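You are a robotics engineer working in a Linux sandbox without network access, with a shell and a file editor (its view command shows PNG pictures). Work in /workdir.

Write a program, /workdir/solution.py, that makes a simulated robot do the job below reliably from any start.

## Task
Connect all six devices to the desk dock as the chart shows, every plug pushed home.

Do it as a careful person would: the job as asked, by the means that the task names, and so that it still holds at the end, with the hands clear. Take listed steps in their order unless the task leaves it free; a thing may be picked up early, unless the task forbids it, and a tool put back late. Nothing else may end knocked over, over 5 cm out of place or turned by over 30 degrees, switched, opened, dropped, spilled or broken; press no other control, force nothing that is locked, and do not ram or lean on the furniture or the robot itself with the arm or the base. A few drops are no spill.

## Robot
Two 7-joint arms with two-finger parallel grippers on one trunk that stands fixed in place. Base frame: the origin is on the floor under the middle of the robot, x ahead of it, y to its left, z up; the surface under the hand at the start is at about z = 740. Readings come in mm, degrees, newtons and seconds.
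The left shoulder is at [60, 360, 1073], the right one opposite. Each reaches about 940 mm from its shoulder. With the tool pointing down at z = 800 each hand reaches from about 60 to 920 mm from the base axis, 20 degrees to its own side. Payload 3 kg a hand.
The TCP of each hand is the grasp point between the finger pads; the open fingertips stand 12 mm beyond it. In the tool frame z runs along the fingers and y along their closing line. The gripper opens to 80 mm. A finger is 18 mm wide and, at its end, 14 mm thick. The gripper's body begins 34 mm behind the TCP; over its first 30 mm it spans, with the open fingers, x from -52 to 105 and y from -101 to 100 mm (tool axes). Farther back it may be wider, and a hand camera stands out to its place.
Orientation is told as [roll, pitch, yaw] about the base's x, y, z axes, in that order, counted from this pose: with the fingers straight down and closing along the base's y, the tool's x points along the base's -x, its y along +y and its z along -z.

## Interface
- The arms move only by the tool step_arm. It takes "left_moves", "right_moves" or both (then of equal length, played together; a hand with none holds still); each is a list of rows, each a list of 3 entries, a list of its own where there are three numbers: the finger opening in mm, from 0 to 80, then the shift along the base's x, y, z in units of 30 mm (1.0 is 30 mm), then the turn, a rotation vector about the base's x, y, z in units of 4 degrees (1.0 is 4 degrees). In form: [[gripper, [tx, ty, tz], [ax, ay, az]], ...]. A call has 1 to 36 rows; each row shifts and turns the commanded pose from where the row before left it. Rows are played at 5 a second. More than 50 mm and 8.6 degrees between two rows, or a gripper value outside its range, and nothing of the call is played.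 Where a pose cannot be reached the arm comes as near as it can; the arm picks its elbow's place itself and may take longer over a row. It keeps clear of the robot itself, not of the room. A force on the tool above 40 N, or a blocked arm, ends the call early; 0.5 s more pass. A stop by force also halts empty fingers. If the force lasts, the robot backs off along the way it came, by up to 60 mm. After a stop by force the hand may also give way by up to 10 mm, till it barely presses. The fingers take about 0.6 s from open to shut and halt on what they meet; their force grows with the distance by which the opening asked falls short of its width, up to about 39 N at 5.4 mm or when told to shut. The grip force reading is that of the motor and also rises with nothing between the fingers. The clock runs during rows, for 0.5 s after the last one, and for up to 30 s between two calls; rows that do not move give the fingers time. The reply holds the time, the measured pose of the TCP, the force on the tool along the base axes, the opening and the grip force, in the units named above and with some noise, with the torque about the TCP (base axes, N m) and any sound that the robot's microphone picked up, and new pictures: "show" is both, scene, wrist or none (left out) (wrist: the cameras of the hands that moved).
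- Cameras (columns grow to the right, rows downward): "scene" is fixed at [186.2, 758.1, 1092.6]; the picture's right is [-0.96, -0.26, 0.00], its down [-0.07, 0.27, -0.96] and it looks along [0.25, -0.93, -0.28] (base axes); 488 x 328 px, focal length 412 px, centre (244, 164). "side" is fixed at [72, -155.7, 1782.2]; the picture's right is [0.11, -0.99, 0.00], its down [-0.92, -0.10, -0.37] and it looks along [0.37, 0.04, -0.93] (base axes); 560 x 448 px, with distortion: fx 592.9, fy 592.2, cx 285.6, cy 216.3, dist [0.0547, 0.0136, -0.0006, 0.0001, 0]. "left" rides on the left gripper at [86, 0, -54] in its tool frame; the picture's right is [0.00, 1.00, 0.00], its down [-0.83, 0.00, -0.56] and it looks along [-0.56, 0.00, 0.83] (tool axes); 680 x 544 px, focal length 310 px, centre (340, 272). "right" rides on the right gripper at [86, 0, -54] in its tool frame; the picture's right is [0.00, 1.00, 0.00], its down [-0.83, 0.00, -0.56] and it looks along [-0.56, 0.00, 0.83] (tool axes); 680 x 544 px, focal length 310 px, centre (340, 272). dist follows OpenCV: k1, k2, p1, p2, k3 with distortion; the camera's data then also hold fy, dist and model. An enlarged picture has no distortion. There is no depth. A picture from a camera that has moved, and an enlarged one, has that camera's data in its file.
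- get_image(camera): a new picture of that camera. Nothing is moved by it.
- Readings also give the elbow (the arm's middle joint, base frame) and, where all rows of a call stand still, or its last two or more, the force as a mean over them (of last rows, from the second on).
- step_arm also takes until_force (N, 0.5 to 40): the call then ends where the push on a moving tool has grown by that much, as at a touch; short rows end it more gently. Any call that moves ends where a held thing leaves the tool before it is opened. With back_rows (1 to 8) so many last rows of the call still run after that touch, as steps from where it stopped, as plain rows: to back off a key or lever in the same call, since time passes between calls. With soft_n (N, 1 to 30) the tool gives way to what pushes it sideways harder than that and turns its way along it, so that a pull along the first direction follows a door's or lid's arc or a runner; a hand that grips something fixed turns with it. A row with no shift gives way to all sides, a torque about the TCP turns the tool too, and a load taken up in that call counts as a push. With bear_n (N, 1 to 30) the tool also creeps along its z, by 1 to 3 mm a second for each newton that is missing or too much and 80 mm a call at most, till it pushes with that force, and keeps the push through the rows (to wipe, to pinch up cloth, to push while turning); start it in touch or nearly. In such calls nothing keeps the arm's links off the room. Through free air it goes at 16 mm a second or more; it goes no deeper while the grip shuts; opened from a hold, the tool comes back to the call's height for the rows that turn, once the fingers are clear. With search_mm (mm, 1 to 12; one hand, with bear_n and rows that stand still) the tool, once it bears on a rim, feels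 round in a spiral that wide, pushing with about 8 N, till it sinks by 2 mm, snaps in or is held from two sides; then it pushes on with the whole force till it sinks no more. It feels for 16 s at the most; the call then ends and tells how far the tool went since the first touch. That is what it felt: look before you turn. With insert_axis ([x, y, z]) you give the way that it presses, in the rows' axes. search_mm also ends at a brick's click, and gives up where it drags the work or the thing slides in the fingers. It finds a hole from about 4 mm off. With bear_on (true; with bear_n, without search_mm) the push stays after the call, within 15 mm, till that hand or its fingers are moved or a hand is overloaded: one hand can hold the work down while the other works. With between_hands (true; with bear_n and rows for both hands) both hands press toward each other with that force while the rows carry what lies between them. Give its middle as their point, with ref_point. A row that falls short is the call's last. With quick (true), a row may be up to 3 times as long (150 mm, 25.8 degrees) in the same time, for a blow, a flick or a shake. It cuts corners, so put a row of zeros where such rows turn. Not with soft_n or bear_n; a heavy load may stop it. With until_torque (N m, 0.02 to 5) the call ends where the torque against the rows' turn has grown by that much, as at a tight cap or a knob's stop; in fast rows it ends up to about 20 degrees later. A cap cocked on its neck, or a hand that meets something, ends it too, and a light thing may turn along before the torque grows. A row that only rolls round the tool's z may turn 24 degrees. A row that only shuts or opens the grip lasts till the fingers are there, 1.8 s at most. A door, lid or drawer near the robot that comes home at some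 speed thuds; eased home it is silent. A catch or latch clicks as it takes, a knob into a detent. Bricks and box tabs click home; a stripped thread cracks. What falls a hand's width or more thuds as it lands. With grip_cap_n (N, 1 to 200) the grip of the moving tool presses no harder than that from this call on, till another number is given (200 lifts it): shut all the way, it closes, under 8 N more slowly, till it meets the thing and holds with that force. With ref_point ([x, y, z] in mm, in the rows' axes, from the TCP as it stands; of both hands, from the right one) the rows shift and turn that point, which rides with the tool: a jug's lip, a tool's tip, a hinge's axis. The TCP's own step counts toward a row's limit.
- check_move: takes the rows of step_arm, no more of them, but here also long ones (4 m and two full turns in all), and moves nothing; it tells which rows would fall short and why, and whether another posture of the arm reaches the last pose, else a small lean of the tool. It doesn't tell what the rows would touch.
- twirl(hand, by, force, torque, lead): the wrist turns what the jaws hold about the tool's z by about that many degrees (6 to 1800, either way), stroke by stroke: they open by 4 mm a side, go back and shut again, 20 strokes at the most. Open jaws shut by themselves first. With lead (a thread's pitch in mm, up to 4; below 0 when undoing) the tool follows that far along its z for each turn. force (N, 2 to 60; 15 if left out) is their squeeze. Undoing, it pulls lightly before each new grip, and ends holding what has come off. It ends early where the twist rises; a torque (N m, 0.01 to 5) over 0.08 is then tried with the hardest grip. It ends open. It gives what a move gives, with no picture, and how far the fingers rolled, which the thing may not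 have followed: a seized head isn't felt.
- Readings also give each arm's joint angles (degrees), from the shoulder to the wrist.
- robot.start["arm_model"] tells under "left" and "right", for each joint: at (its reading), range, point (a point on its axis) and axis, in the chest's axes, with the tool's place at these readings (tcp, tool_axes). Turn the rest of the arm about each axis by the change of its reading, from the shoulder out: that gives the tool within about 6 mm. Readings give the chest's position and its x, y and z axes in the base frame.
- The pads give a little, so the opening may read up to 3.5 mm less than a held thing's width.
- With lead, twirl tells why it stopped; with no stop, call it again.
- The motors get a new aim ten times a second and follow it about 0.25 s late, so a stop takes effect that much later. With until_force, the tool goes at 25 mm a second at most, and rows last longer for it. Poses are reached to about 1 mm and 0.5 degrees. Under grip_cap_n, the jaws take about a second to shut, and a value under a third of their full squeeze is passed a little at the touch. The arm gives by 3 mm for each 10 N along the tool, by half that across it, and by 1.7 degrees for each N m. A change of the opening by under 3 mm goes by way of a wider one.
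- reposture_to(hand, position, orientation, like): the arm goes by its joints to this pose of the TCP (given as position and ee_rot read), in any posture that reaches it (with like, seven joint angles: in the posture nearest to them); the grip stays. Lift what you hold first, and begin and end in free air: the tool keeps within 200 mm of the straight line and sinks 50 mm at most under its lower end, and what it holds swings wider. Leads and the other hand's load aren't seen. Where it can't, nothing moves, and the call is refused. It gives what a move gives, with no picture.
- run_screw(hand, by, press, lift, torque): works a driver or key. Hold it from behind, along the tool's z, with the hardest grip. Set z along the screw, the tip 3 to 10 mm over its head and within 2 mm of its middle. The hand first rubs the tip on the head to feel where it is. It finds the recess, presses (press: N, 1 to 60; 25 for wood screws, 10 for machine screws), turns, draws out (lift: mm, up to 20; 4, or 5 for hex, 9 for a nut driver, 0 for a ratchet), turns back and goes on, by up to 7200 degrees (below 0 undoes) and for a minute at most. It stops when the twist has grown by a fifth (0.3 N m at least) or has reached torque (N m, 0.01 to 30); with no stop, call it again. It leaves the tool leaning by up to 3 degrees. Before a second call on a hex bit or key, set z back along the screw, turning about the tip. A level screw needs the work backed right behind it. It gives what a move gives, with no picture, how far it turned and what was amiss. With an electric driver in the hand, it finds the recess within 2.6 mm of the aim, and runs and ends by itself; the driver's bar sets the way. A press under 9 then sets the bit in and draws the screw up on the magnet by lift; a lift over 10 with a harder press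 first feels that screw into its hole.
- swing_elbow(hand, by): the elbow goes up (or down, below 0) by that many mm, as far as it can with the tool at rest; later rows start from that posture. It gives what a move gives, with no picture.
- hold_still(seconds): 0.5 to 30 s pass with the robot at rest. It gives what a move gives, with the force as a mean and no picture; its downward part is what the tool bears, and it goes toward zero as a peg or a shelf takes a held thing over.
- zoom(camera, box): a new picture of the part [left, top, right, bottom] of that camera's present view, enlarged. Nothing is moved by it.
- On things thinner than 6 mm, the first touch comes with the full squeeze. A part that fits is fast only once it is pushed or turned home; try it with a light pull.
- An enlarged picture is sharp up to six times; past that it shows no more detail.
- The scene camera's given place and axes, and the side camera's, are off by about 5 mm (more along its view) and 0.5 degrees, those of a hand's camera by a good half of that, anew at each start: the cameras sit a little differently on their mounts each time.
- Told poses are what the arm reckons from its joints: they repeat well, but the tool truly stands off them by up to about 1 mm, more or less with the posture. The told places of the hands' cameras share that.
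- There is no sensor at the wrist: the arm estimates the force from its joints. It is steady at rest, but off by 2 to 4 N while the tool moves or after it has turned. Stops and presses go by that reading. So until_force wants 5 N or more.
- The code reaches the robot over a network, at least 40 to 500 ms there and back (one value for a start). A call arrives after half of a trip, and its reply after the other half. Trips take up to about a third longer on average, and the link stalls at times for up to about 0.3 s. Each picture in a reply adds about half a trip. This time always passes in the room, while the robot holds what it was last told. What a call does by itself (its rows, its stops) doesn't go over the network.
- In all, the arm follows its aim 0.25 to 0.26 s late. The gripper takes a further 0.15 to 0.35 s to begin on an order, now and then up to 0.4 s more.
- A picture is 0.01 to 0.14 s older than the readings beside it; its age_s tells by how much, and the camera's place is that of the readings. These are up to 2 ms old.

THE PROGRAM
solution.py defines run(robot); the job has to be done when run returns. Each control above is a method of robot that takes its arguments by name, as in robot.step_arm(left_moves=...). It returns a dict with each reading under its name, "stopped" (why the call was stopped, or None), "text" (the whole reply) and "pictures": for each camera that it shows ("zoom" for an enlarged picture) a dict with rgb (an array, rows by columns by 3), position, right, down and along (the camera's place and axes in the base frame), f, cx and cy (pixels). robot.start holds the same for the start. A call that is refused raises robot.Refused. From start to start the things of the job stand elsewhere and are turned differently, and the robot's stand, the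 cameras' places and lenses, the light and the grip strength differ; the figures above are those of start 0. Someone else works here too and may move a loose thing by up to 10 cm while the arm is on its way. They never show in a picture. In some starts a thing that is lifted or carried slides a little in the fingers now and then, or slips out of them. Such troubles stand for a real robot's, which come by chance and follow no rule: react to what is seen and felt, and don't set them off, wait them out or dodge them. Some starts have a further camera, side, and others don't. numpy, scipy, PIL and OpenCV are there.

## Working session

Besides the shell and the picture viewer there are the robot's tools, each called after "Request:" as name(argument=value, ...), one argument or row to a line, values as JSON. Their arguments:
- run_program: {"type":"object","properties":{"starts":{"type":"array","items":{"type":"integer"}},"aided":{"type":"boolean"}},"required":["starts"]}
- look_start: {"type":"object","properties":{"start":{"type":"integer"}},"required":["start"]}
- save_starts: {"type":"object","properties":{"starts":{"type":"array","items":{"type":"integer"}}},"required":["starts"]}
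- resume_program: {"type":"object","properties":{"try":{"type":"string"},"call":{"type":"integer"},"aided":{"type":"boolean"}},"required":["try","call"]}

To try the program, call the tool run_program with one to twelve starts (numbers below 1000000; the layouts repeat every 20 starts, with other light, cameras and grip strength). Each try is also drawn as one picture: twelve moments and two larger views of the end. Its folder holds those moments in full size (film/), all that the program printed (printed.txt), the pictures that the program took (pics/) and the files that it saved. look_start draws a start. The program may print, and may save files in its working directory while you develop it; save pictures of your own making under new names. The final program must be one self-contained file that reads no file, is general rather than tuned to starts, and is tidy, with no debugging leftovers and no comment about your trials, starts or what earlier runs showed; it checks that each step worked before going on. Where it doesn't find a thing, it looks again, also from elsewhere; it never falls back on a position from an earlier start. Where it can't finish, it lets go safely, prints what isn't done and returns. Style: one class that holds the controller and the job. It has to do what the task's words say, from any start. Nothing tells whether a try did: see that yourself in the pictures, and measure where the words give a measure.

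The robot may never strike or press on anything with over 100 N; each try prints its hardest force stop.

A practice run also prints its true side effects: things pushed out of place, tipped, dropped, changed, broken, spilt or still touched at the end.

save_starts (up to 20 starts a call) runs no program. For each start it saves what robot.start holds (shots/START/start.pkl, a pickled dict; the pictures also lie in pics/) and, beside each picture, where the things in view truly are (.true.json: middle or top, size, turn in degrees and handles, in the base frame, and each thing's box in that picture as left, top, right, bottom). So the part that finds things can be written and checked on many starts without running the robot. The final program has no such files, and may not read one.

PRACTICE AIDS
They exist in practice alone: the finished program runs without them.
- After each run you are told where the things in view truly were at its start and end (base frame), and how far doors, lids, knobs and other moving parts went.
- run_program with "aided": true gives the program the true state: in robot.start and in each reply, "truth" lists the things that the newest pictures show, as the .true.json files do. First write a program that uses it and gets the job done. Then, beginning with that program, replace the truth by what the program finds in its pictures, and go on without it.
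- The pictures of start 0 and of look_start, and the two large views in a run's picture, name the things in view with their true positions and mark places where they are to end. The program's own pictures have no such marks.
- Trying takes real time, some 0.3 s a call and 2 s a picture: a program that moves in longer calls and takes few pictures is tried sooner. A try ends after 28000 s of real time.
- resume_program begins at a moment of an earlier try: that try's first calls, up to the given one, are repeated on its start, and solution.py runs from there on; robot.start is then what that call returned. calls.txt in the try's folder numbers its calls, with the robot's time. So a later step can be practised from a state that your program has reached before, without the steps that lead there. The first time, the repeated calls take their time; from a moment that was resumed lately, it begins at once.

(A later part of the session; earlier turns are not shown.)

```bash
cd /workdir; sed -n 1,420p dev/p2.py
```

```text
    # ------------------------------------------------------------------ moving

    def pose(self, hand):
        return np.array(self.state[hand + '_position'], float), tool_axes(*self.state[hand + '_ee_rot'])

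    def width(self, hand):
        return self.state[hand + '_gripper_width']

    def tucked(self, hand):
        return self.state[hand + '_joint angles'][4] > 12

    def rows(self, hand, poses, pace):
        """Rows that take the hand through the poses, with a pause at each."""
        rows, opening = [], float(self.opening[hand])
        for start, goal in zip([self.pose(hand), *poses], poses):
            shift, turn = offset(start, goal)
            count = int(max(np.linalg.norm(shift) / pace, np.linalg.norm(turn) / 7)) + 1
            rows += [[opening, (shift / count / 30).tolist(), (turn / count / 4).tolist()]] * count
            rows.append([opening, [0, 0, 0], [0, 0, 0]])
        return rows

    def move(self, hand, *poses, pace=40., **options):
        """Moves through the poses; tells whether that went without a stop."""
        rows = self.rows(hand, poses, pace)
        for first in range(0, len(rows), 36):
            self.state = self.robot.step_arm(**{hand + '_moves': rows[first:first + 36]}, **options)
            if self.state['stopped']:
                return False
        return True

    def shift(self, hand, shift, **options):
        return self.move(hand, moved(self.pose(hand), shift), **options)

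    def reach(self, hand, *poses, pace=40., within=4.):
        """Moves through the poses in free air and makes sure that the hand is at the last."""
        for route in (poses, poses[-1:], poses[-1:]):
            if not self.move(hand, *route, pace=pace):
                raise RuntimeError(f"the {hand} hand was stopped: {self.state['stopped']}")
            miss = max(np.linalg.norm(part) for part in offset(self.pose(hand), poses[-1]))
            if miss < within or miss > 25:
                break
        if miss > 4:
            raise RuntimeError(f'the {hand} hand falls short')

    def set_fingers(self, hand, opening):
        self.opening[hand] = opening
        self.shift(hand, 0)

    def let_go(self, hand, opening, way):
        """Opens the fingers and draws them back along their length."""
        self.set_fingers(hand, opening)
        self.load[hand] = None
        self.shift(hand, -way * self.pose(hand)[1][:, 2], pace=15.)

    def travel(self, hand, goal, *but):
        """Goes to a pose by the shortest way that keeps clear of things."""
        start, cloud, load = self.pose(hand), self.obstacles(*but), self.load[hand]
        opening = max(self.width(hand), self.opening[hand])
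        ends = self.clearance([start, goal], opening, cloud, load)
        routes = [[start, *[(np.r_[p[0] - back, p[1], max(p[2], DESK + height)], axes) for p, axes in (start, goal)], goal]
                  for height in ((0, 75, 110) if load else (0, 110, 160, 220, 270)) for back in (0, 25, 60, 120)]
        routes.sort(key=lambda route: sum(np.linalg.norm(b[0] - a[0]) for a, b in zip(route, route[1:])))
        best = None
        for route in routes:
            route = [start] + [b for a, b in zip(route, route[1:]) if np.linalg.norm(b[0] - a[0]) > 0 or b[1] is not a[1]]
            poses = along(route)
            apart = [np.linalg.norm([p - end[0] for p, _ in poses], axis=1) for end in (start, goal)]
            needed = np.minimum(12, np.minimum(ends[0] + apart[0] / 6, ends[1] + apart[1] / 6) - 1.5)
            lack = (needed - self.clearance(poses, opening, cloud, load)).max()
            if best is None or lack < best[0]:
                best = lack, route
            if lack <= 0:
                break
        self.note('travel', hand, [r[0].round().tolist() for r in best[1][1:]], 'lean', round(lean_of(goal)), 'lack', round(best[0], 1), 'ends', ends.round(1))  #D
        if best[0] > 6:
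            raise RuntimeError(f'no free way for the {hand} hand')
        self.reach(hand, *best[1][1:], pace=25. if load else 45.)

    def reposture(self, hand, position, joints):
        """Rises well above the desk, and goes by the joints to that place and posture."""
        x, y, z = self.pose(hand)[0]
        if z < DESK + 245:
            try:
                self.travel(hand, stance((np.clip(x, 420, 480), y, DESK + 260), 0))
            except RuntimeError:
                self.shift(hand, [-20, 0, 120], pace=15.)
        self.state = self.robot.reposture_to(hand=hand, position=list(position), orientation=[0, 0, 0], like=list(joints))
        if self.state['stopped']:
            raise RuntimeError(f"the {hand} arm was stopped: {self.state['stopped']}")

    def park(self, hand):
        rest = (380, 410 * HANDS[hand], 1150)
        if np.linalg.norm(self.pose(hand)[0] - rest) > 20:
            self.reposture(hand, rest, RESTING)

    def take_over(self, side):
        """Gives the hand of that side, ready for work, while the other gets out of its way."""
        hand, other = ('left', 'right') if side > 0 else ('right', 'left')
        self.park(other)
        if not self.tucked(hand) or self.state[hand + '_joint angles'][4] > 150:
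            self.reposture(hand, (430, 260 * HANDS[hand], 1020), TUCKED)
        return hand

    def vantage(self, place, yaw, lean, back, height):
        """A roomy pose that has the camera so far behind and above a place, or else farther off."""
        cloud = self.obstacles()
        for extra in range(0, 300, 15):
            eye, axes = stance(place - (back + .7 * extra) * heading(yaw) + (height + extra) * UP, lean, yaw)
            pose = eye - axes @ CAMERA, axes
            if self.clearance([pose], 80, cloud)[0] > 18:
                break
        return pose

    # ------------------------------------------------------------------ surveying

    def look_with_both(self, x, middle, spread, z, lean):
        for hand in HANDS:
            if self.pose(hand)[0][2] < DESK + 235 or self.tucked(hand):
                self.park(hand)
        self.opening = dict.fromkeys(HANDS, 80.)
        rows = {hand: self.rows(hand, [stance((x, middle + side * spread, z), lean)], 45.) for hand, side in HANDS.items()}
        count = max(map(len, rows.values()))
        self.state = self.robot.step_arm(**{hand + '_moves': own + own[-1:] * (count - len(own)) for hand, own in rows.items()})
        return [self.look(hand) for hand in HANDS]

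    def survey(self):
        """Finds the dock, the devices and the plugs, from further places as long as a device is missing."""
        views = self.look_with_both(440, -35, 265, 990, -20) + self.look_with_both(620, -35, 265, 1060, -15)
        for x, spread in ((520, 200), (380, 200), (680, 330), (None, None)):
            if self.confirm(views, self.dock) or self.find_device(views, self.dock, .55):
                break
            if x is None:
                raise RuntimeError('the dock is not to be seen')
            views += self.look_with_both(x, -35, spread, 1080, -10)
        if self.rail is None:
            self.rail, self.middle = self.dock.pose[0] + self.dock.depth + 8, self.dock.pose[1]
        others = [device for device in self.devices.values() if device is not self.dock]
        for back, spread, lean, least in ((-10, 320, -10, .65), (120, 400, 0, .63), (40, 220, -10, .6), (200, 300, 0, .55)):
            views += self.look_with_both(min(self.rail - back, 740), self.middle, spread, 1060, lean)
            others = [device for device in others if not self.confirm(views, device)]
            others = [device for device in others if not self.find_device(views, device, least)]
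            self.note('devices', *[f'{d.name}{d.pose}' for d in self.devices.values()], 'missing', [d.name for d in others])  #D
            if not others:
                break
        self.scan(views, self.desk_area())
        self.note('plugs', *[f'{p.colour}{p.pose.round()}{p.quality:.2f}' for p in self.plugs])  #D

    def desk_area(self):
        return np.array([self.rail - 390, self.rail, self.middle - 590, self.middle + 540])

    def search_plugs(self, hand, colour):
        """Looks over the hand's half of the desk, from further places as long as a plug is missing."""
        self.opening[hand] = 80.
        for back, across in ((200, 200), (230, 0), (170, 380), (280, 150), (140, 100)):
            if len(self.loose(colour)) == len(self.open_ports(colour)):
                return
            self.travel(hand, stance((max(self.rail - back, 380), self.middle + HANDS[hand] * across, DESK + 235), -10))
            self.scan([self.look(hand)], self.desk_area())

    def locate(self, device):
        """Looks at a device from close by, and searches for it if it isn't where it was; gives the hand."""
        for attempt in range(3):
            if device.pose is not None:
                hand = self.take_over(1 if device is self.dock else device.pose[1] - self.middle)
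                self.opening[hand] = 80.
                back = 110 if device.pose[0] > self.rail else 170
                self.travel(hand, self.vantage(spot(device.pose, 0, 0, 0), 0, 6, back, device.height + 120))
                views = [self.look(hand)]
                if self.confirm(views, device):
                    return hand
                if not attempt and self.find_device(views, device):
                    continue
            self.survey()
        raise RuntimeError(f'the {device.name} is not to be seen')

    # ------------------------------------------------------------------ setting the devices against the rail

    def push_pose(self, device, lean, face):
        """The hand's pose with its fingertips at a face that stands square at that x."""
        tips = 11.7 * np.sin(np.radians(lean)) + 9 * np.cos(np.radians(lean))
        return stance((face - tips, device.pose[1], DESK + (55 if device is self.dock else 45)), lean)

    def plan_push(self, device, opening, first):
        """The x to which the hand can push the device's face from first on, and the least lean for that."""
        flush, cloud = self.rail - device.depth, self.obstacles(device)
        own = placed(device.skin[device.skin[:, 2] > 75], (flush, device.pose[1], 0))[0]
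        faces, plans = np.linspace(first - 14, flush, 25), [(0, 0)]
        for lean in (14, 32, 43):
            poses = [self.push_pose(device, lean, face) for face in faces]
            if self.clearance(poses[-1:], opening, own)[0] > 3:
                free = np.cumprod(self.clearance(poses, opening, cloud) > 3).sum()
                plans.append((faces[free - 1] if free else 0, lean))
        self.note('push plans', device.name, round(flush, 1), np.round(plans).tolist())  #D
        return max(plans, key=lambda plan: min(plan[0], flush - self.slack(device)))

    @staticmethod
    def slack(device):
        """The power bank takes no plug, so it only has to be out of the way."""
        return 18 if device.name == 'power bank' else 0

    def seat(self, device):
        """Pushes a device square against the rail, which then takes the push of its plug."""
        face, slack, device.seated = None, self.slack(device), False
        for tolerance in range(5, 12):
            hand = self.locate(device)
            skew = np.radians(abs(device.pose[2])) * max(device.width, device.depth) / 2
            if face is not None and max(abs(device.pose[0] - face), 2.4 * skew) < tolerance:
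                self.place_rail(face + device.depth - 2)
                if self.rail - device.depth - face < tolerance:
                    device.pose, device.seated = np.array([face, device.pose[1], 0.]), True
                    return
            if device.pose[0] > self.rail:
                self.fetch(hand, device)
            elif slack and self.rail - device.depth - device.pose[0] < slack + 3:
                device.seated = True
                return
            else:
                face = self.push(hand, device)
                if face is None:
                    return
        raise RuntimeError(f'the {device.name} does not come to stand against the rail')

    def place_rail(self, stop):
        """The rail stands at the farthest x to which the back of a device has been pushed."""
        if stop > self.rail + 2:
            for device in self.standing():
                device.seated = False
        self.stops.append(stop)
        self.rail = max(self.stops)

    def push(self, hand, device):
        """One push with both fingertips; gives the x at which the face stopped, None if there is no room."""
        flush, yaw, opening = self.rail - device.depth, device.pose[2], min(device.width - 40, 62)
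        first = min(device.pose[0] - device.width / 2 * abs(np.sin(np.radians(yaw))), flush)
        farthest, lean = self.plan_push(device, opening, first)
        if farthest < min(first + 6, flush):
            return None
        self.opening[hand] = opening
        self.travel(hand, moved(self.push_pose(device, lean, first - 14), -2 * UP))
        beyond = 50 if device is self.dock else 5 if farthest == flush else 0
        self.shove(hand, (farthest + beyond - first + 14) * AHEAD)
        for drag in range(4):
            face = self.pose(hand)[0][0] - self.push_pose(device, lean, 0)[0][0]
            self.note('pushed', device.name, 'short', round(flush - face, 1), self.state[hand + '_wrist_force'], bool(self.state['stopped']))  #D
            if beyond != 5 or flush - face < 2 or abs(yaw) < 3 or drag == 3:
                break
            # Wedged on a rear corner: draw the front sideways, round that corner.
            across = np.sign(yaw) * min(flush - face, 10) * device.depth / device.width
            self.shift(hand, (flush + 2 - face) * AHEAD + across * LEFT, pace=2., until_force=16)
            device.pose[1] = self.pose(hand)[0][1]
        self.shift(hand, -25 * AHEAD, pace=15.)
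        device.pose = np.array([face, device.pose[1], 0.])
        return face

    def shove(self, hand, way):
        """Pushes, rising a little so as not to pin the thing down, and on after a stop while that gains ground."""
        goal = moved(self.pose(hand), way + min(.07 * way[0], 6) * UP)
        for _ in range(6):
            before = self.pose(hand)[0][0]
            if self.move(hand, goal, pace=2.5, until_force=16) or self.pose(hand)[0][0] < before + 2.5:
                return
            if self.pose(hand)[0][0] > goal[0][0] - 7:
                return

    def plan_carry(self, device):
        """A grip from above and a free place before the rail, for a device that stands behind it."""
        box, side = [box for box in device.boxes if box.half.min() > 10][-1], np.sign(device.pose[1] - self.middle)
        whole, fixed = self.obstacles(*self.plugs), self.obstacles(device, *self.plugs)
        places = [np.array([self.rail - device.depth - gap, self.middle + side * across, 0.])
                  for gap in (8, 30, 55, 80) for across in range(150, 411, 6)]
        best = None
        for lean, short in itertools.product((12, 0, 24, -10), (4, 12, 20)):
            grip = Thing(lean=lean, ahead=box.middle[0] - short * (box.half[0] > 25), above=box.middle[2] + box.half[2] - 21)
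            grasp = holding(grip, device.pose, 0)
            room = self.clearance(along([moved(grasp, 50 * UP), grasp]), 80, whole).min()
            load = self.as_load(device, grasp)
            for place in places if room > 1 else []:
                cost = (self.rail - place[0]) / 2 + abs(place[1] - device.pose[1]) / 8 + abs(lean - 12) + short ** 2 / 10 + 40 / room
                if best is None or cost < best[0] - 1:
                    down = holding(grip, place, 0)
                    seated = holding(grip, (self.rail - device.depth - 20, *place[1:]), 0)
                    flank = fixed[(fixed[:, 2] < DESK + 40)]
                    free = min(self.clearance([down, moved(down, 40 * UP)], 80, fixed).min() + 10,
                               self.clearance([down, seated], 0, flank, load).min())
                    cost += 6 * max(24 - free, 0)
                    if free > 12 and (best is None or cost < best[0]):
                        best = cost, grip, place
        if best is None:
            raise RuntimeError(f'no way to carry the {device.name}')
        return best[1:]

    def fetch(self, hand, device):
        """Lifts a device over the rail and sets it down before it."""
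        grip, place = self.plan_carry(device)
        self.note('carry', grip, place)  #D
        ground = np.array([place[0] - 45, self.rail, place[1] - device.width / 2 - 20, place[1] + device.width / 2 + 20])
        for plug in list(self.plugs):
            points = placed(plug.skin, plug.pose)[0, :, :2]
            if ((points > ground[::2]) & (points < ground[1::2])).all(1).any():
                self.clear_away(hand, plug, ground[0] - 25)
        self.opening[hand] = 80.
        self.travel(hand, holding(grip, device.pose, 65))
        if not self.confirm([self.look(hand)], device):
            return
        grasp, down, cloud = holding(grip, device.pose, 0), holding(grip, place, 0), self.obstacles(device)
        load = self.as_load(device, grasp)
        routes = [[moved(pose, height * UP) for pose in (grasp, *via, down)] for height in (68, 80, 95, 130, 146, 190)
                  for via in ([], [(np.r_[grasp[0][0], down[0][1:]], down[1])], [(np.r_[grasp[0][0] + 15, down[0][1:]], down[1])])]
        route = next((route for route in routes if self.clearance(along(route), 80, cloud, load).min() > 9), routes[-1])
        self.reach(hand, moved(grasp, 42 * UP), within=1.)
        if self.move(hand, grasp, pace=5., until_force=8):
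            self.set_fingers(hand, 0)
            self.note('route', [r[0].round().tolist() for r in route], self.width(hand))  #D
            if 30 < self.width(hand) < device.width + 3:
                if self.move(hand, *route, moved(down, 22 * UP), pace=18.):
                    device.pose = place
                elif self.width(hand) > 30:
                    down = grasp
                    self.move(hand, (np.r_[self.pose(hand)[0][:2], route[0][0][2] + 15], self.pose(hand)[1]),
                              moved(route[0], 15 * UP), moved(grasp, 35 * UP), pace=12.)
                if self.width(hand) > 30:
                    self.move(hand, moved(down, -2 * UP), pace=2., until_force=7)
        self.let_go(hand, 80, 50)

    # ------------------------------------------------------------------ picking plugs up and laying them down

    def plan_grip(self, plug, port):
        """The best grip with which the hand fits at the plug and at the port; with no port, the boot may serve."""
        cloud, best = self.obstacles(plug, port), None
        hanging = [(-BODY - BOOT - d, 0, PORT_HEIGHT - d / 4) for d in range(0, 60, 3)]
        cables = np.vstack([self.cables] + [placed(hanging, other.pose)[0] for other in self.plugged(port)])
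        cables = cables[np.linalg.norm(cables - spot(plug.pose, -BODY, 0, 0), axis=1) < 55]
        q = local(cables, plug.pose)
        cables = cables[(np.abs(q[:, 1]) > 6) | (q[:, 0] > -BODY) | (q[:, 2] > 6)]
        for lean, back in itertools.product((6, 14, 22, 28, 32, 36), (12, 16, 20, 24, 26, 28) + (() if port else (42, 44))):
            tips = 12 * np.cos(np.radians(lean)) + 9 * np.sin(np.radians(lean))
            width = plug.lead.width if back <= BODY else BOOT_WIDTH
            if lean > 14 and (back > BODY or abs(plug.pose[2]) > 48):
                continue
            grip = Thing(lean=lean, ahead=-back, above=tips + 1.6 - plug.lead.height / 2, width=width)
            cost = abs(lean - 12) / 4 + abs(back - 15 - lean / 5) / 2
            if port:
                room = self.clearance([holding(grip, self.port_pose(port), PORT_HEIGHT)], width + 2, cloud)[0]
                cost += 20 / min(room, 6) if room > 1.5 else np.inf
            grasp = holding(grip, plug.pose, plug.axis)
            for gap in (7, 4.5, 2.5) if best is None or cost < best[0] else ():
                room = self.clearance([grasp, moved(grasp, 15 * UP)], width + 2 * gap, cloud).min()
                crossed = min(self.clearance([grasp], opening, cables)[0] for opening in (0, width + 2 * gap)) < 0
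                total = cost + 8 / gap + (12 / min(room, 6) if room > 1 else np.inf) + 6 * crossed
                if total < (best[0] if best else np.inf):
                    best = total, Thing(**vars(grip), opening=width + 2 * gap, crossed=crossed)

    def plug_for(self, port):
        """Of a lead's loose plugs, the one at the port's end of it."""
        outward = -port.side if port.device is self.dock else port.side
        return max(self.loose(port.colour), key=lambda plug: plug.pose[1] * outward)

    def sight_plug(self, hand, plug, port):
        """Looks at a plug from close by until it lies where the camera was aimed; gives it as seen."""
        for _ in range(4):
            self.take_over(HANDS[hand])
            grip = self.plan_grip(plug, port)
            self.opening[hand], lean = 44., grip.lean if grip else 10
            place = spot(plug.pose, -BODY / 2, 0, 0)
            self.travel(hand, self.vantage(place, np.clip(plug.pose[2], -45, 45), lean, 100, 125 - 1.5 * lean))
            self.scan([self.look(hand)], np.array([place[0] - 90, min(place[0] + 130, self.rail), place[1] - 140, place[1] + 140]), .42)
            seen = list(self.plugs)
            self.search_plugs(hand, plug.colour)
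            if not self.loose(plug.colour):
                break
            old = plug.pose
            plug = self.plug_for(port) if port else min(self.loose(plug.colour), key=lambda p: np.abs(p.pose - old)[:2].sum())
            self.note('sighted', plug.colour, old, '->', plug.pose, round(plug.quality, 2))  #D
            if any(plug is other for other in seen) and np.linalg.norm(plug.pose[:2] - old[:2]) < 35:
                return plug
        raise RuntimeError(f'the {plug.colour} plug is not to be seen')

    def seek_plug(self, hand, port):
        self.search_plugs(hand, port.colour)
        if not self.loose(port.colour):
            raise RuntimeError(f'no loose {port.colour} plug is to be seen')
        return self.sight_plug(hand, self.plug_for(port), port)

    def grasp(self, hand, plug, grip):
        """Closes the fingers on a plug, and notes in the grip how it sits in them."""
        grasp = holding(grip, plug.pose, plug.axis)
        # After a miss the fingers come down before or behind the plug, and comb off the leads that lie on it.
        comb = (0, 26, -34)[self.misses[plug.colour] % 3] * heading(plug.pose[2])
        if self.clearance(along([moved(grasp, comb), grasp]), grip.opening, self.obstacles(plug)).min() < 1:
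            comb = 0 * comb
        self.note('pick', plug.colour, grip, comb)  #D
        self.opening[hand] = grip.opening
        self.travel(hand, moved(grasp, comb + 22 * UP), plug)
        self.reach(hand, moved(grasp, comb + 14 * UP), within=.8)
        if not self.move(hand, moved(grasp, comb), pace=3., until_force=9):
            self.shift(hand, .7 * UP)
        if comb.any():
            self.shift(hand, -comb, pace=4., until_force=12)
        for second in (False, True):
            if second:
                # A cable may lie beside the plug: close above it.
                self.set_fingers(hand, grip.opening)
                self.move(hand, moved(grasp, 4.2 * UP))
            ahead, _, above = local(self.pose(hand)[0], plug.pose) - plug.axis * UP
            if above > grip.above + 6:
                break
            self.set_fingers(hand, 0)
            self.note('gripped', round(self.width(hand) - grip.width, 1), 'ahead', round(ahead, 1), 'high', round(above - grip.above, 1), self.state[hand + '_wrist_force'])  #D
            if abs(self.width(hand) - grip.width + .8) < (1.5 if grip.width > BOOT_WIDTH else 3):
                grip.ahead, grip.above = ahead, above
                self.plugs = [other for other in self.plugs if other is not plug]
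                self.load[hand] = self.as_load(plug, holding(grip, plug.pose, plug.axis))
                self.load[hand].grip, self.misses[plug.colour] = grip, 0
                return
        self.misses[plug.colour] += 1
        self.let_go(hand, grip.opening, 35)
        raise RuntimeError(f'the fingers did not close on the {plug.colour} plug alone')
```

```bash
cd /workdir; sed -n '421,$p' dev/p2.py
```

```text
    def pick(self, hand, plug, grip):
        """Grips and lifts a plug; if a cable lies across its front, it is first drawn out from under that."""
        self.grasp(hand, plug, grip)
        start, cloud = self.pose(hand), self.obstacles()
        draped = np.abs(local(self.cables, plug.pose)[:, :2] - [4, 0]) < [plug.lead.tip + 4, plug.lead.width / 2 + 10]
        self.note('draped', draped.all(1).sum())  #D
        for back in (32, 24, 16) if draped.all(1).sum() > 12 else ():
            drawn = moved(start, 5 * UP - back * heading(plug.pose[2]))
            if drawn[0][0] > 335 and self.clearance(along([start, drawn]), grip.width, cloud, self.load[hand]).min() > .5:
                self.move(hand, drawn, pace=6., until_force=12)
                break
        self.shift(hand, (start[0][2] + PORT_HEIGHT + 18 - plug.axis - self.pose(hand)[0][2]) * UP, pace=12.)
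        self.check_hold(hand)

    def check_hold(self, hand):
        load = self.load[hand]
        if self.width(hand) < load.grip.width - 4:
            self.let_go(hand, load.grip.width + 5, 35)
            raise RuntimeError(f'the {load.thing.colour} plug slipped out of the fingers')

    def lay_down(self, hand, limit):
        """Lays the held plug on a free spot nearby, with its front short of that x."""
        self.check_hold(hand)
        load = self.load[hand]
        plug, grip = load.thing, load.grip
        x, y = self.pose(hand)[0][:2]
        cloud, best = self.obstacles(), None
        usual = Thing(lean=grip.lean, ahead=-20, above=grip.above)
        for front, across in itertools.product(np.arange(limit, min(limit, 370) - 1, -15), range(-96, 97, 8)):
            plug.pose = pose = np.array([front, y + across, 0.])
            cables = np.abs(local(self.cables, pose)[:, :2] + [BODY / 2, 0]) < [BODY / 2 + 8, plug.lead.width / 2 + 18]
            cost = np.hypot(front + grip.ahead - x, across) + min(cables.all(1).sum(), 60)
            if best is None or cost < best[0]:
                cost += 6 * sum(self.intrusion(colour, plug, 32) for colour in LEADS)
            if best is None or cost < best[0]:
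                room = min(self.clearance([holding(grip, pose, plug.axis)], grip.width + 10, cloud, load)[0],
                           self.clearance([holding(usual, pose, plug.axis)], plug.lead.width + 10, cloud)[0])
                cost += 60 * max(6 - room, 0)
            if best is None or cost < best[0]:
                best = cost, pose
        plug = self.new_plug(plug.colour, best[1])
        down = holding(grip, plug.pose, plug.axis)
        self.note('lay down', plug.colour, best)  #D
        self.travel(hand, moved(down, 35 * UP))
        self.reach(hand, moved(down, 14 * UP))
        self.move(hand, down, pace=2.5, until_force=7)
        self.let_go(hand, grip.width + 10, 35)
        self.plugs.append(plug)

    def clear_away(self, hand, plug, limit):
        """Moves a plug that lies in the way, or where it can't be gripped well, to a free spot."""
        plug = self.sight_plug(hand, plug, None)
        grip = self.plan_grip(plug, None)
        if not grip:
            raise RuntimeError(f'the {plug.colour} plug is out of reach of the fingers')
        self.pick(hand, plug, grip)
        self.lay_down(hand, limit)

    # ------------------------------------------------------------------ plugging in

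    def in_the_way(self, port):
        return [plug for plug in self.plugs if self.intrusion(port.colour, plug, 20)]

    def connect(self, port):
        if not port.device.seated:
            self.seat(port.device)
        if not port.device.seated:
            raise RuntimeError(f'no room to push the {port.device.name} against the rail')
        hand = self.take_over(port.side)
        plug = self.seek_plug(hand, port)
        for other in self.in_the_way(port):
            self.note('WAY', other.colour, other.pose, round(self.intrusion(port.colour, other, 20)))  #D
            self.attempt(self.clear_away, hand, other, self.rail - 150)
            plug = self.seek_plug(hand, port)
        if not self.plan_grip(plug, port):
            self.clear_away(hand, plug, self.rail - 150)
            plug = self.seek_plug(hand, port)
        grip = self.plan_grip(plug, port)
        if not grip:
            raise RuntimeError(f'no room for the fingers at the {port.colour} plug')
        self.pick(hand, plug, grip)
        self.line_up(hand, port)
        if not self.push_home(hand, port):
            self.inspect(port, doubtful=True)

    def line_up(self, hand, port):
        """Sights the port over the held plug, and brings the tip before it."""
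        grip, tip, device = self.load[hand].grip, LEADS[port.colour].tip, port.device

        def aim(gap, rise=0.):
            return holding(grip, self.port_pose(port), PORT_HEIGHT + rise, tip + gap)
        self.travel(hand, aim(30, 18))
        self.reach(hand, aim(30, -7 - max(grip.lean - 14, 0) / 4))
        self.check_hold(hand)
        (side, up), quality = self.find_port(self.look(hand, spot(self.port_pose(port), 0, 0, PORT_HEIGHT), 4), port, 8)
        self.note('port', port.colour, device.name, round(side, 1), round(up, 1), round(quality, 2))  #D
        if quality < .55 or abs(up - 1) > 4:
            device.seated = False
            raise RuntimeError(f'the {port.colour} port of the {device.name} is not where it was')
        device.pose[1] += side
        self.reach(hand, aim(15), aim(5), pace=10., within=.7)
        self.check_hold(hand)

    def push_home(self, hand, port):
        """Pushes the held plug in and lets go of it; tells whether it was heard to click."""
        lead, device = LEADS[port.colour], port.device
        home, way = holding(self.load[hand].grip, self.port_pose(port), PORT_HEIGHT), heading(device.pose[2])
        self.move(hand, moved(home, 5 * way), pace=2.5, until_force=24)
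        searched = False
        for step in range(10):
            clicked = 'snap' in str(self.state.get('heard'))
            short = (home[0] - self.pose(hand)[0]) @ way
            entered = short < lead.tip - 3
            self.note('INSERT', port.colour, device.name, 'snap', clicked, 'short', (home[0] - self.pose(hand)[0]).round(1), self.state[hand + '_wrist_force'], bool(self.state['stopped']), self.state.get('heard'))  #D
            slipped, hard = self.width(hand) < lead.width - 4, way @ self.state[hand + '_wrist_force'] < -26
            if clicked or slipped or hard or step == 9 or (searched and not entered):
                break
            if entered:
                self.shift(hand, 2.5 * way)
            else:
                self.shift(hand, 0, bear_n=20, search_mm=5, insert_axis=way.tolist())
                searched = True
        port.filled, device.seated = clicked or entered, device.seated and short > -9
        if not port.filled:
            self.shift(hand, -25 * way, pace=8.)
            raise RuntimeError(f'the {port.colour} plug does not enter the port of the {device.name}')
        self.let_go(hand, lead.width + 5, 35)
        return clicked

    def inspect(self, port, doubtful=False):
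        """Tells whether all is well at a filled port. An empty port is noted, a plug that stands out is pushed in."""
        least = -6 if port.pressed else -2.2
        for again in (False, True):
            if again:
                self.locate(port.device)
            hand, home = self.take_over(port.side), self.port_pose(port)
            self.opening[hand] = 44.
            self.travel(hand, self.vantage(spot(home, -BODY / 2, 0, 0), 0, 14, 110, 135))
            view = self.look(hand)
            if self.find_port(view, port, 8)[1] > .85:
                port.filled = port.pressed = False
                return False
            plug = self.fit_plug([view], self.new_plug(port.colour, home, PORT_HEIGHT), self.standing(), (3.5, 2.5, 1.5, 1))
            ahead, side, _ = local(spot(plug.pose, 0, 0, 0), home)
            seen = plug.quality > .33 and abs(side) < 4
            self.note('inspect', port.colour, port.device.name, round(ahead, 1), round(side, 1), round(plug.pose[2] - home[2]), round(plug.quality, 2))  #D
            if seen and least < ahead < 8:
                break
        if not seen or ahead < -plug.lead.tip:
            print(f'The {port.colour} plug in the {port.device.name} is not clearly seen.')
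            return True
        if ahead > least and not doubtful:
            return True
        plug.pose = np.r_[spot(home, ahead, 0, 0)[:2], home[2]]
        grip, port.pressed = self.plan_grip(plug, port), True
        if grip:
            self.grasp(hand, plug, grip)
            self.push_home(hand, port)
        return False

    # ------------------------------------------------------------------ the job

    def attempt(self, step, *things):
        """Runs a step and gives its result; if it fails, says why and frees the hands."""
        try:
            return step(*things)
        except (RuntimeError, self.robot.Refused) as trouble:
            print(f'{self.state["time"]:.0f} s: {trouble}')
            self.note('TROUBLE', trouble)  #D
        for hand in HANDS:
            try:
                if self.load[hand]:
                    self.lay_down(hand, self.rail - 150)
            except (RuntimeError, self.robot.Refused):
                if self.load[hand]:
                    self.shift(hand, (DESK + 17 - self.pose(hand)[0][2]) * UP, pace=4., until_force=7)
                    self.let_go(hand, self.width(hand) + 10, 40)

    def drawback(self, port):
        """What speaks against doing this port next. A lead goes into the dock first, inner leads before the
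        outer ones that loop round them, and no lead should come to lie on another's plug."""
        early = port.device is not self.dock and len(self.open_ports(port.colour)) > 1
        inner = sum(encloses(port.colour, colour) for colour in LEADS if self.open_ports(colour))
        idle = not self.tucked('left' if port.side > 0 else 'right')
        return 50 * port.tries + 140 * (early + inner) + 10 * idle + 15 * len(self.in_the_way(port))

    def seat_all(self):
        """Seats the dock, then side by side the devices, the foremost first."""
        others = sorted(self.standing(self.dock), key=lambda d: d.pose[0] if d.pose[0] < self.rail else 0)
        left = [device for device in others if device.pose[1] > self.middle]
        right = [device for device in others if device.pose[1] <= self.middle]
        for device in [self.dock] + 2 * left + 2 * right:
            if not device.seated:
                self.attempt(self.seat, device)

    def work(self):
        for _ in range(2):
            if self.rail is None:
                self.attempt(self.survey)
        for _ in range(4 if self.rail else 0):
            if not all(port.filled for port in self.ports):
                self.seat_all()
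            while ports := [port for port in self.ports if not port.filled and port.tries < 5]:
                port = min(ports, key=self.drawback)
                self.note('NEXT', port.colour, port.device.name, *[f'{p.colour[:3]}{self.drawback(p):.0f}' for p in ports])  #D
                port.tries += 1
                self.attempt(self.connect, port)
            first = 1 if self.tucked('left') else -1
            filled = sorted((p for p in self.ports if p.filled), key=lambda p: (-first * p.side, -first * self.port_pose(p)[1]))
            if all([self.attempt(self.inspect, port) for port in filled]):
                break
        for hand in HANDS:
            self.attempt(self.park, hand)
        for port in self.ports:
            if not port.filled:
                print(f'Not done: the {port.colour} plug in the {port.device.name}.')


def run(robot):
    DockJob(robot).work()
```

```bash
cd /workdir; sed -n 316,336p dev/p1.py; cat dev/sv.py; cat dev/sh.sh; cat dev/lg.sh; cat dev/res.py; cat dev/dv.py; ls runs | tail -30; ls runs/022_start72
```

```text
            position, axes = self.pose(hand)
            x, y, z = (target - position) @ axes - CAMERA
            middle = np.array([340, 272]) + 310 * np.array([y, -.827 * x - .563 * z]) / (.827 * z - .563 * x)
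            size = np.array([5, 4]) * round(136 / zoom)
            corner = np.clip(middle - size / 2, 0, [680, 544] - size).astype(int)
            picture = self.robot.zoom(camera=hand, box=[*corner.tolist(), *(corner + size).tolist()])['pictures']['zoom']
        u, _, v = np.linalg.svd(np.array([picture[k] for k in ('right', 'down', 'along')], float))
        view = Thing(hand=hand, rgb=picture['rgb'], eye=np.array(picture['position'], float), axes=u @ v, f=picture['f'],
                     centre=np.array([picture['cx'], picture['cy']]), pose=self.pose(hand),
                     opening=self.state[hand + '_gripper_width'], load=self.load[hand])
        return self.develop(view)

    def develop(self, view):
        hand, (tcp, axes) = view.hand, view.pose
        tones = np.log(cv2.GaussianBlur(view.rgb.astype(np.float32), (0, 0), .6) + 4) @ TONE.T
        if hand not in self.mount:
            self.mount[hand] = self.mount_error(view, tones[..., 0])
        sight = (tcp - view.eye) / np.linalg.norm(tcp - view.eye)
        view.eye = view.eye + axes @ self.mount[hand][:3]
        view.axes = view.axes @ Rotation.from_rotvec(sight * self.mount[hand][3], degrees=True).as_matrix().T
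        if hand not in self.grey:
# sv.py cols scale run:n[,n..] ... ; overlay of the model as it was after the view (p: plain)
from dv import *
cols,sc=int(sys.argv[1]),float(sys.argv[2]); ims=[];L=[]
for a in sys.argv[3:]:
    run,ns=a.split(':')
    for n in ns.split(','):
        plain=n.endswith('p'); before=n.endswith('b'); n=int(n.rstrip('pb')); J,v=load(run,n,not before)
        th=[] if plain else J.standing()+J.plugs+J.plugged()
        if v.load and not plain and hasattr(v.load,'grip'):
            g=v.load.grip; R=v.pose[1]; yaw=np.degrees(np.arctan2(-R[0,1],R[1,1])); p=v.pose[0]-heading(yaw)*g.ahead
            th=[J.new_plug(v.load.thing.colour,(p[0],p[1],yaw),p[2]-g.above-DESK)]
        ims.append(draw(v,th)[::-1,::-1].copy()); L.append(f'{run}:{n}')
mont(ims,cols,'/workdir/v/a.png',sc,L)
#!/bin/bash
awk -v a=$2 -v b=$3 '{ if (match($0,/#[0-9]+ t/)) n=substr($0,RSTART+1,RLENGTH-3)+0; if (n>=a && n<=b) print }' /workdir/runs/${1/_/_start}/log.txt | sed -E 's/stopped in row ([0-9]+) \(\w+ hand\): the force on the tool/STOP\1/; s/ el\[[^]]*\]//; s/ q\[[^]]*\]//; s/changed by as much as was aske.*//; s/^ +//' | cut -c1-${4:-170}
#!/bin/bash
# summary of runs
for r in /workdir/runs/$1*; do echo "== $(basename $r) $(tail -1 $r/printed.txt)"; python3 - $r <<'P'
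import sys,re
L=open(sys.argv[1]+'/log.txt').read().split('\n'); o=[]; t=0; v=0
for l in L:
    m=re.match(r'\s+#(\d+) t([\d.]+)',l)
    if m:
        t=float(m[2]); n=m[1]
        if 'passed its limit' in l or 'block' in l: o.append(f'[STOP#{n}]')
        h=re.search(r"heard[^']*",l)
        if h and 'snap' not in h[0]: o.append(f'[{h[0]}#{n}]')
    w=l.split()
    if not w: continue
    if w[0]=='VIEW': v=w[1]
    if w[0]=='TROUBLE': o.append(f'\n  !! t{t:.0f} #{n} v{v} {l[8:120]}\n')
    if w[0]=='WAY': o.append(f'WAY({w[1][:3]} {w[-1]})')
    if w[0]=='carry': o.append('CARRY')
    if w[0]=='lay': o.append('LAY')
    if w[0]=='draped' and int(w[1])>12: o.append(f'dr{w[1]}')
    if w[0]=='NEXT': o.append(f'{w[1][:3]}/{w[2][:3]}')
    if w[0]=='port' and (float(w[-1])<.85 or abs(float(w[-3]))>3.5): o.append(f'port(v{v} {" ".join(w[-3:])})')
    if w[0]=='INSERT' and 'False short' in l: o.append('~')
    if w[0]=='inspect' and (float(w[-1])<.36 or not -3.5<float(w[-4])<5): o.append(f'insp(v{v} {w[1][:3]} {" ".join(w[-4:])})')
print(' ',*o)
P
done
# res.py run view 'python to run with job restored'
import sys,pickle,base64,glob
R=sorted(glob.glob('/workdir/runs/'+sys.argv[1].replace('_','_start')))[0]
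s=pickle.load(open(f'{R}/v{int(sys.argv[2]):03d}.pkl','rb'))['job']; s['cables']=s['cables'][:0]
src=''.join(open(f'/workdir/dev/{f}.py').read() for f in ('p1','p2','dbg'))
src+=f'''
import base64
def run(robot):
    J=job=Dev(robot); s=pickle.loads(base64.b64decode({base64.b64encode(pickle.dumps(s))!r}))
    for k,(p,se) in s['dev'].items(): J.devices[k].pose,J.devices[k].seated=p,se
    for c,p,q in s['plugs']: J.plugs.append(J.new_plug(c,p)); J.plugs[-1].quality=q
    for p,f in zip(J.ports,s['filled']): p.filled=f
    J.rail,J.middle,J.mount,J.grey=s['rail'],s['middle'],s['mount'],s['grey']; J.stops=[J.rail]
    J.opening={{h:round(min(80.,J.width(h)),1) for h in HANDS}}
    P={{(p.colour,p.device.name):p for p in J.ports}}
    try: exec({sys.argv[3]!r},globals(),locals())
    except Exception: print(traceback.format_exc()[-1200:])
    print('t', job.state['time'], 'views', job.nv, 'calls', job.robot.n)
'''
open('/workdir/solution.py','w').write(src)
import pickle,sys,time,functools,os,glob
sys.path.insert(0,'/workdir')
from mont import mont
exec(open('/workdir/dev/p1.py').read()+open('/workdir/dev/p2.py').read())
np.set_printoptions(suppress=True,precision=2,linewidth=200)
DockJob.note=lambda s,*a: print(*a) if getattr(s,'loud',0) else None
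def raw(run,n):
    d=pickle.load(open(f'/workdir/runs/{run}/x_{n}.pkl','rb'))
    u,_,vt=np.linalg.svd(np.array([d['right'],d['down'],d['along']],float))
    return Thing(rgb=d['rgb'],eye=np.array(d['position'],float),axes=u@vt,f=d['f'],centre=np.array([d['cx'],d['cy']]),pose=(d['tcp'],d['R']),opening=d['w'],truth=d['truth'],hand=d['cam'],load=None)
def gam(im,g=0.7): return np.ascontiguousarray((255*(np.clip(im,0,255)/255.)**g).astype(np.uint8))
def newjob(): return DockJob(Thing(start={}))
def rdir(run): return sorted(glob.glob(f'/workdir/runs/{run}*' if '_' not in str(run) else '/workdir/runs/'+run.replace('_','_start')))[0]
def load(run,n,after=False):
    """view n of a run and the job as it was then (after: as at the next view)"""
    R=rdir(run); d=pickle.load(open(f'{R}/v{n:03d}.pkl','rb')); J=newjob(); s=d['job']
    if after and os.path.exists(f'{R}/v{n+1:03d}.pkl'): s=pickle.load(open(f'{R}/v{n+1:03d}.pkl','rb'))['job']
    for k,(p,se) in s['dev'].items(): J.devices[k].pose,J.devices[k].seated=p,se
    for c,p,q in s['plugs']: J.plugs.append(J.new_plug(c,p)); J.plugs[-1].quality=q
    for p,f in zip(J.ports,s['filled']): p.filled=f
    J.rail,J.middle,J.mount,J.grey,J.cables=s['rail'],s['middle'],s['mount'],s['grey'],s['cables']
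    v=Thing(**d['view']); v.rgb=cv2.imdecode(v.rgb,1)[:,:,::-1].copy(); v.truth=d['truth']
    return J,J.develop(v)
def draw(v,things,im=None,sc=1):
    if im is None: im=cv2.resize(gam(v.rgb[:,:,::-1]),None,fx=sc,fy=sc,interpolation=cv2.INTER_CUBIC)
    for t in things:
        if t.pose is None: continue
        for b in (t.boxes if hasattr(t,'name') else t.boxes[:2]):
            p,n=outline(b,local(v.eye,t.pose),2)
            for e in p.reshape(-1,2,3):
                if ((placed(e,t.pose)[0]-v.eye)@v.axes[2]).min()<10: continue
                u=(project(v,placed(e,t.pose))[0]+.5)*sc-.5
                if np.abs(u).max()<3000: cv2.line(im,tuple((u[0]*16).astype(int)),tuple((u[1]*16).astype(int)),(255,0,255),1,cv2.LINE_AA,4)
    return im
022_start81
022_start83
022_start85
022_start86
022_start88
022_start89
022_start91
022_start93
022_start96
022_start97
s20
s21
s22
s23
s24
s25
s26
s27
s28
s29
s30
s31
s32
s33
s34
s35
s36
s37
s38
s39
calls.txt
film
film.png
log.txt
pics
printed.txt
solution.py
v000.pkl
v001.pkl
v002.pkl
v003.pkl
v004.pkl
v005.pkl
v006.pkl
v007.pkl
v008.pkl
v009.pkl
v010.pkl
v011.pkl
v012.pkl
v013.pkl
v014.pkl
v015.pkl
v016.pkl
v017.pkl
v018.pkl
v019.pkl
v020.pkl
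v021.pkl
v022.pkl
v023.pkl
v024.pkl
v025.pkl
v026.pkl
v027.pkl
v028.pkl
v029.pkl
v030.pkl
v031.pkl
v032.pkl
v033.pkl
v034.pkl
v035.pkl
v036.pkl
v037.pkl
v038.pkl
v039.pkl
v040.pkl
v041.pkl
v042.pkl
v043.pkl
v044.pkl
v045.pkl
v046.pkl
v047.pkl
v048.pkl
v049.pkl
v050.pkl
v051.pkl
v052.pkl
v053.pkl
v054.pkl
v055.pkl
v056.pkl
v057.pkl
v058.pkl
v059.pkl
v060.pkl
v061.pkl
v062.pkl
v063.pkl
v064.pkl
v065.pkl
v066.pkl
v067.pkl
v068.pkl
```

```bash
cd /workdir; grep -nE "NEXT|WAY|lay down|TROUBLE|sighted|pick|gripped|INSERT|view" runs/022_start72/log.txt | cut -c1-200 | head -90
```

```text
163:NEXT black dock bla10 blu165 blu305 yel290 yel430 whi280 whi420 red140 red280 gre15 gre155
175:sighted black [469.5  38.5  -0.5] -> [471.6  38.   -5. ] 0.69
176:pick black namespace(lean=14, ahead=-20, above=np.float64(9.920845775708967), width=12, opening=26, crossed=np.False_) [ 0. -0.  0.]
182:gripped -0.3 ahead -19.4 high 0.5 [-1.0, 0.4, 0.3]
192:INSERT black dock snap True short [-0.4 -0.   0.2] [-16.5, 4.9, 3.7] False snap
195:NEXT blue dock blu0 blu140 yel140 yel280 whi290 whi430 red150 red290 gre25 gre165
203:sighted blue [502.6  -2.1   0. ] -> [501.7  -1.4   0. ] 0.88
204:pick blue namespace(lean=14, ahead=-20, above=np.float64(9.920845775708967), width=16, opening=30, crossed=np.False_) [0. 0. 0.]
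210:gripped -0.8 ahead -19.9 high -0.3 [0.6, 0.0, -0.8]
221:INSERT blue dock snap True short [ 0.5  0.5 -0.2] [-15.7, 3.1, 2.3] False snap
224:NEXT blue drive blu0 yel140 yel280 whi290 whi430 red150 red290 gre25 gre165
230:sighted blue [502.  228.2   0. ] -> [501.8 229.1  -0.5] 0.88
231:pick blue namespace(lean=36, ahead=-24, above=np.float64(11.098271203131628), width=16, opening=30, crossed=np.False_) [ 0. -0.  0.]
238:gripped -0.8 ahead -23.7 high 0.3 [0.2, 1.2, 0.6]
248:INSERT blue drive snap True short [-0.6 -0.3 -0.2] [-15.6, 0.4, -3.1] False snap
251:NEXT yellow dock yel0 yel140 whi290 whi430 red150 red290 gre25 gre165
258:sighted yellow [391.8 -33.2 -10. ] -> [392.3 -34.1 -11.5] 0.78
259:pick yellow namespace(lean=14, ahead=-20, above=np.float64(8.420845775708967), width=16, opening=30, crossed=np.False_) [ 0. -0.  0.]
267:gripped -0.8 ahead -19.7 high 0.4 [0.2, 0.6, 0.0]
277:INSERT yellow dock snap True short [0.2 0.1 0.1] [-17.1, 4.6, 4.4] False snap
280:NEXT yellow router yel0 whi290 whi430 red150 red290 gre25 gre165
285:sighted yellow [465.8 329.2 -11. ] -> [466.4 329.6  -9.5] 0.79
286:pick yellow namespace(lean=36, ahead=-24, above=np.float64(9.598271203131628), width=16, opening=30, crossed=np.False_) [ 0. -0.  0.]
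292:gripped -0.8 ahead -24.1 high -0.6 [0.9, 0.5, 0.4]
304:INSERT yellow router snap True short [-0.8 -0.5  0.4] [-13.0, 0.4, -0.7] False snap
307:NEXT green dock whi290 whi430 red150 red290 gre25 gre165
318:sighted green [ 481.1 -193.3   -9. ] -> [ 483.8 -194.7  -11. ] 0.83
319:WAY red [ 503.8 -132.9   -6. ] 4
326:sighted red [ 503.8 -132.9   -6. ] -> [ 503.7 -132.1    0.5] 0.75
327:pick red namespace(lean=14, ahead=-16, above=np.float64(9.920845775708967), width=12, opening=26, crossed=np.False_) [0. 0. 0.]
334:gripped -0.3 ahead -15.8 high 0.4 [1.0, -1.1, 0.6]
337:lay down red (np.float64(53.981668652148315), array([ 489.3, -108.7,    0. ]))
350:sighted green [ 483.1 -194.2   -7. ] -> [ 482.9 -194.1  -14. ] 0.82
351:pick green namespace(lean=14, ahead=-20, above=np.float64(9.920845775708967), width=12, opening=26, crossed=np.False_) [ 0. -0.  0.]
357:gripped -0.3 ahead -20.2 high 0.5 [-0.4, -1.0, -0.5]
367:INSERT green dock snap True short [-0.5 -0.2  0.2] [-16.5, -2.9, 3.6] False snap
370:NEXT green speaker whi280 whi420 red140 red280 gre0
376:sighted green [ 472.1 -274.    -2.5] -> [ 476.5 -285.6  -45. ] 0.82
377:pick green namespace(lean=36, ahead=-26, above=np.float64(11.098271203131628), width=12, opening=26, crossed=np.True_) [ 0. -0.  0.]
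385:gripped -0.3 ahead -25.8 high 0.6 [0.5, -0.5, 0.3]
397:INSERT green speaker snap True short [-0.6  0.2 -0.3] [-13.6, -1.0, -0.2] False snap
400:NEXT red dock whi140 whi280 red0 red140
406:sighted red [ 489.9 -106.3    3.5] -> [548.9 -51.   42. ] 0.71
411:sighted red [548.9 -51.   42. ] -> [547.2 -53.9  33.5] 0.69
416:sighted red [547.2 -53.9  33.5] -> [546.3 -51.8  42. ] 0.66
417:TROUBLE the red plug is out of reach of the fingers
418:NEXT red dock whi155 whi295 red50 red140
423:sighted red [546.3 -51.8  42. ] -> [547.6 -53.9  33. ] 0.69
428:sighted red [547.6 -53.9  33. ] -> [546.4 -52.2  39.5] 0.66
429:TROUBLE the red plug is out of reach of the fingers
430:NEXT red dock whi155 whi295 red100 red140
435:sighted red [546.4 -52.2  39.5] -> [547.7 -54.   32.5] 0.71
440:sighted red [547.7 -54.   32.5] -> [546.5 -52.1  40.5] 0.69
441:TROUBLE the red plug is out of reach of the fingers
442:NEXT red microphone whi155 whi295 red150 red140
447:sighted red [ 526.9 -361.9   -4. ] -> [ 530.4 -363.8   -4. ] 0.76
448:pick red namespace(lean=32, ahead=-24, above=np.float64(11.045850531975958), width=12, opening=26, crossed=np.False_) [ 0. -0.  0.]
455:gripped -0.3 ahead -24.0 high 0.9 [1.2, 0.0, 0.6]
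465:INSERT red microphone snap True short [-1.4 -0.2  0.1] [-9.2, -1.3, 0.1] False snap
468:NEXT red dock whi155 whi295 red150
473:sighted red [546.5 -52.1  40.5] -> [549.8 -52.3  34.5] 0.68
478:sighted red [549.8 -52.3  34.5] -> [548.  -50.9  42.5] 0.67
479:TROUBLE the red plug is out of reach of the fingers
480:NEXT white dock whi155 whi295 red200
486:sighted white [428.1 -91.3   4.5] -> [428.8 -91.7   5. ] 0.78
487:WAY red [549.7 -50.5  44. ] 16
492:sighted red [549.7 -50.5  44. ] -> [550.3 -51.3  35. ] 0.66
493:TROUBLE the red plug is out of reach of the fingers
499:sighted white [428.8 -91.7   5. ] -> [430.3 -91.5   4. ] 0.73
500:pick white namespace(lean=14, ahead=-20, above=np.float64(9.920845775708967), width=20, opening=34, crossed=np.False_) [0. 0. 0.]
506:gripped -0.9 ahead -20.0 high 0.8 [-0.1, 0.4, 0.6]
516:INSERT white dock snap True short [-1.9 -0.5  0.2] [-11.2, 0.6, 2.9] False snap
519:NEXT white projector whi155 red200
525:sighted white [ 461.8 -463.6    5.5] -> [ 463.5 -463.6   -0.5] 0.68
526:WAY red [550.7 -49.8  44. ] 15
531:sighted red [550.7 -49.8  44. ] -> [550.7 -49.8  44. ] 0.7
532:TROUBLE the red plug is out of reach of the fingers
538:sighted white [ 463.5 -463.6   -0.5] -> [ 463.6 -463.8   -0.5] 0.6
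539:pick white namespace(lean=14, ahead=-20, above=np.float64(9.920845775708967), width=20, opening=34, crossed=np.False_) [ 0. -0.  0.]
545:gripped -0.5 ahead -19.6 high -0.1 [-0.2, -0.4, 0.4]
555:INSERT white projector snap True short [-1.1  0.3  0. ] [-11.9, 2.9, -1.8] False snap
558:NEXT red dock red200
563:sighted red [550.7 -49.8  44. ] -> [550.7 -49.8  44. ] 0.7
568:sighted red [550.7 -49.8  44. ] -> [550.7 -49.8  44. ] 0.7
569:TROUBLE the red plug is out of reach of the fingers
```

```bash
cd /workdir/dev; grep -n VIEW ../runs/022_start72/log.txt | sed -n 24,40p | cut -c1-120; python sv.py 3 0.9 022_72:27p,28p,29p,31p,33p,34p
```

```text
188:VIEW 23 #97 cpu 23
198:VIEW 24 #103 cpu 24
216:VIEW 25 #111 cpu 25
227:VIEW 26 #118 cpu 26
244:VIEW 27 #127 cpu 28
254:VIEW 28 #133 cpu 28
273:VIEW 29 #143 cpu 30
283:VIEW 30 #149 cpu 30
298:VIEW 31 #157 cpu 32
314:VIEW 32 #168 cpu 32
322:VIEW 33 #170 cpu 34
346:VIEW 34 #183 cpu 35
363:VIEW 35 #191 cpu 37
373:VIEW 36 #197 cpu 38
392:VIEW 37 #208 cpu 39
403:VIEW 38 #215 cpu 40
409:VIEW 39 #217 cpu 41
```

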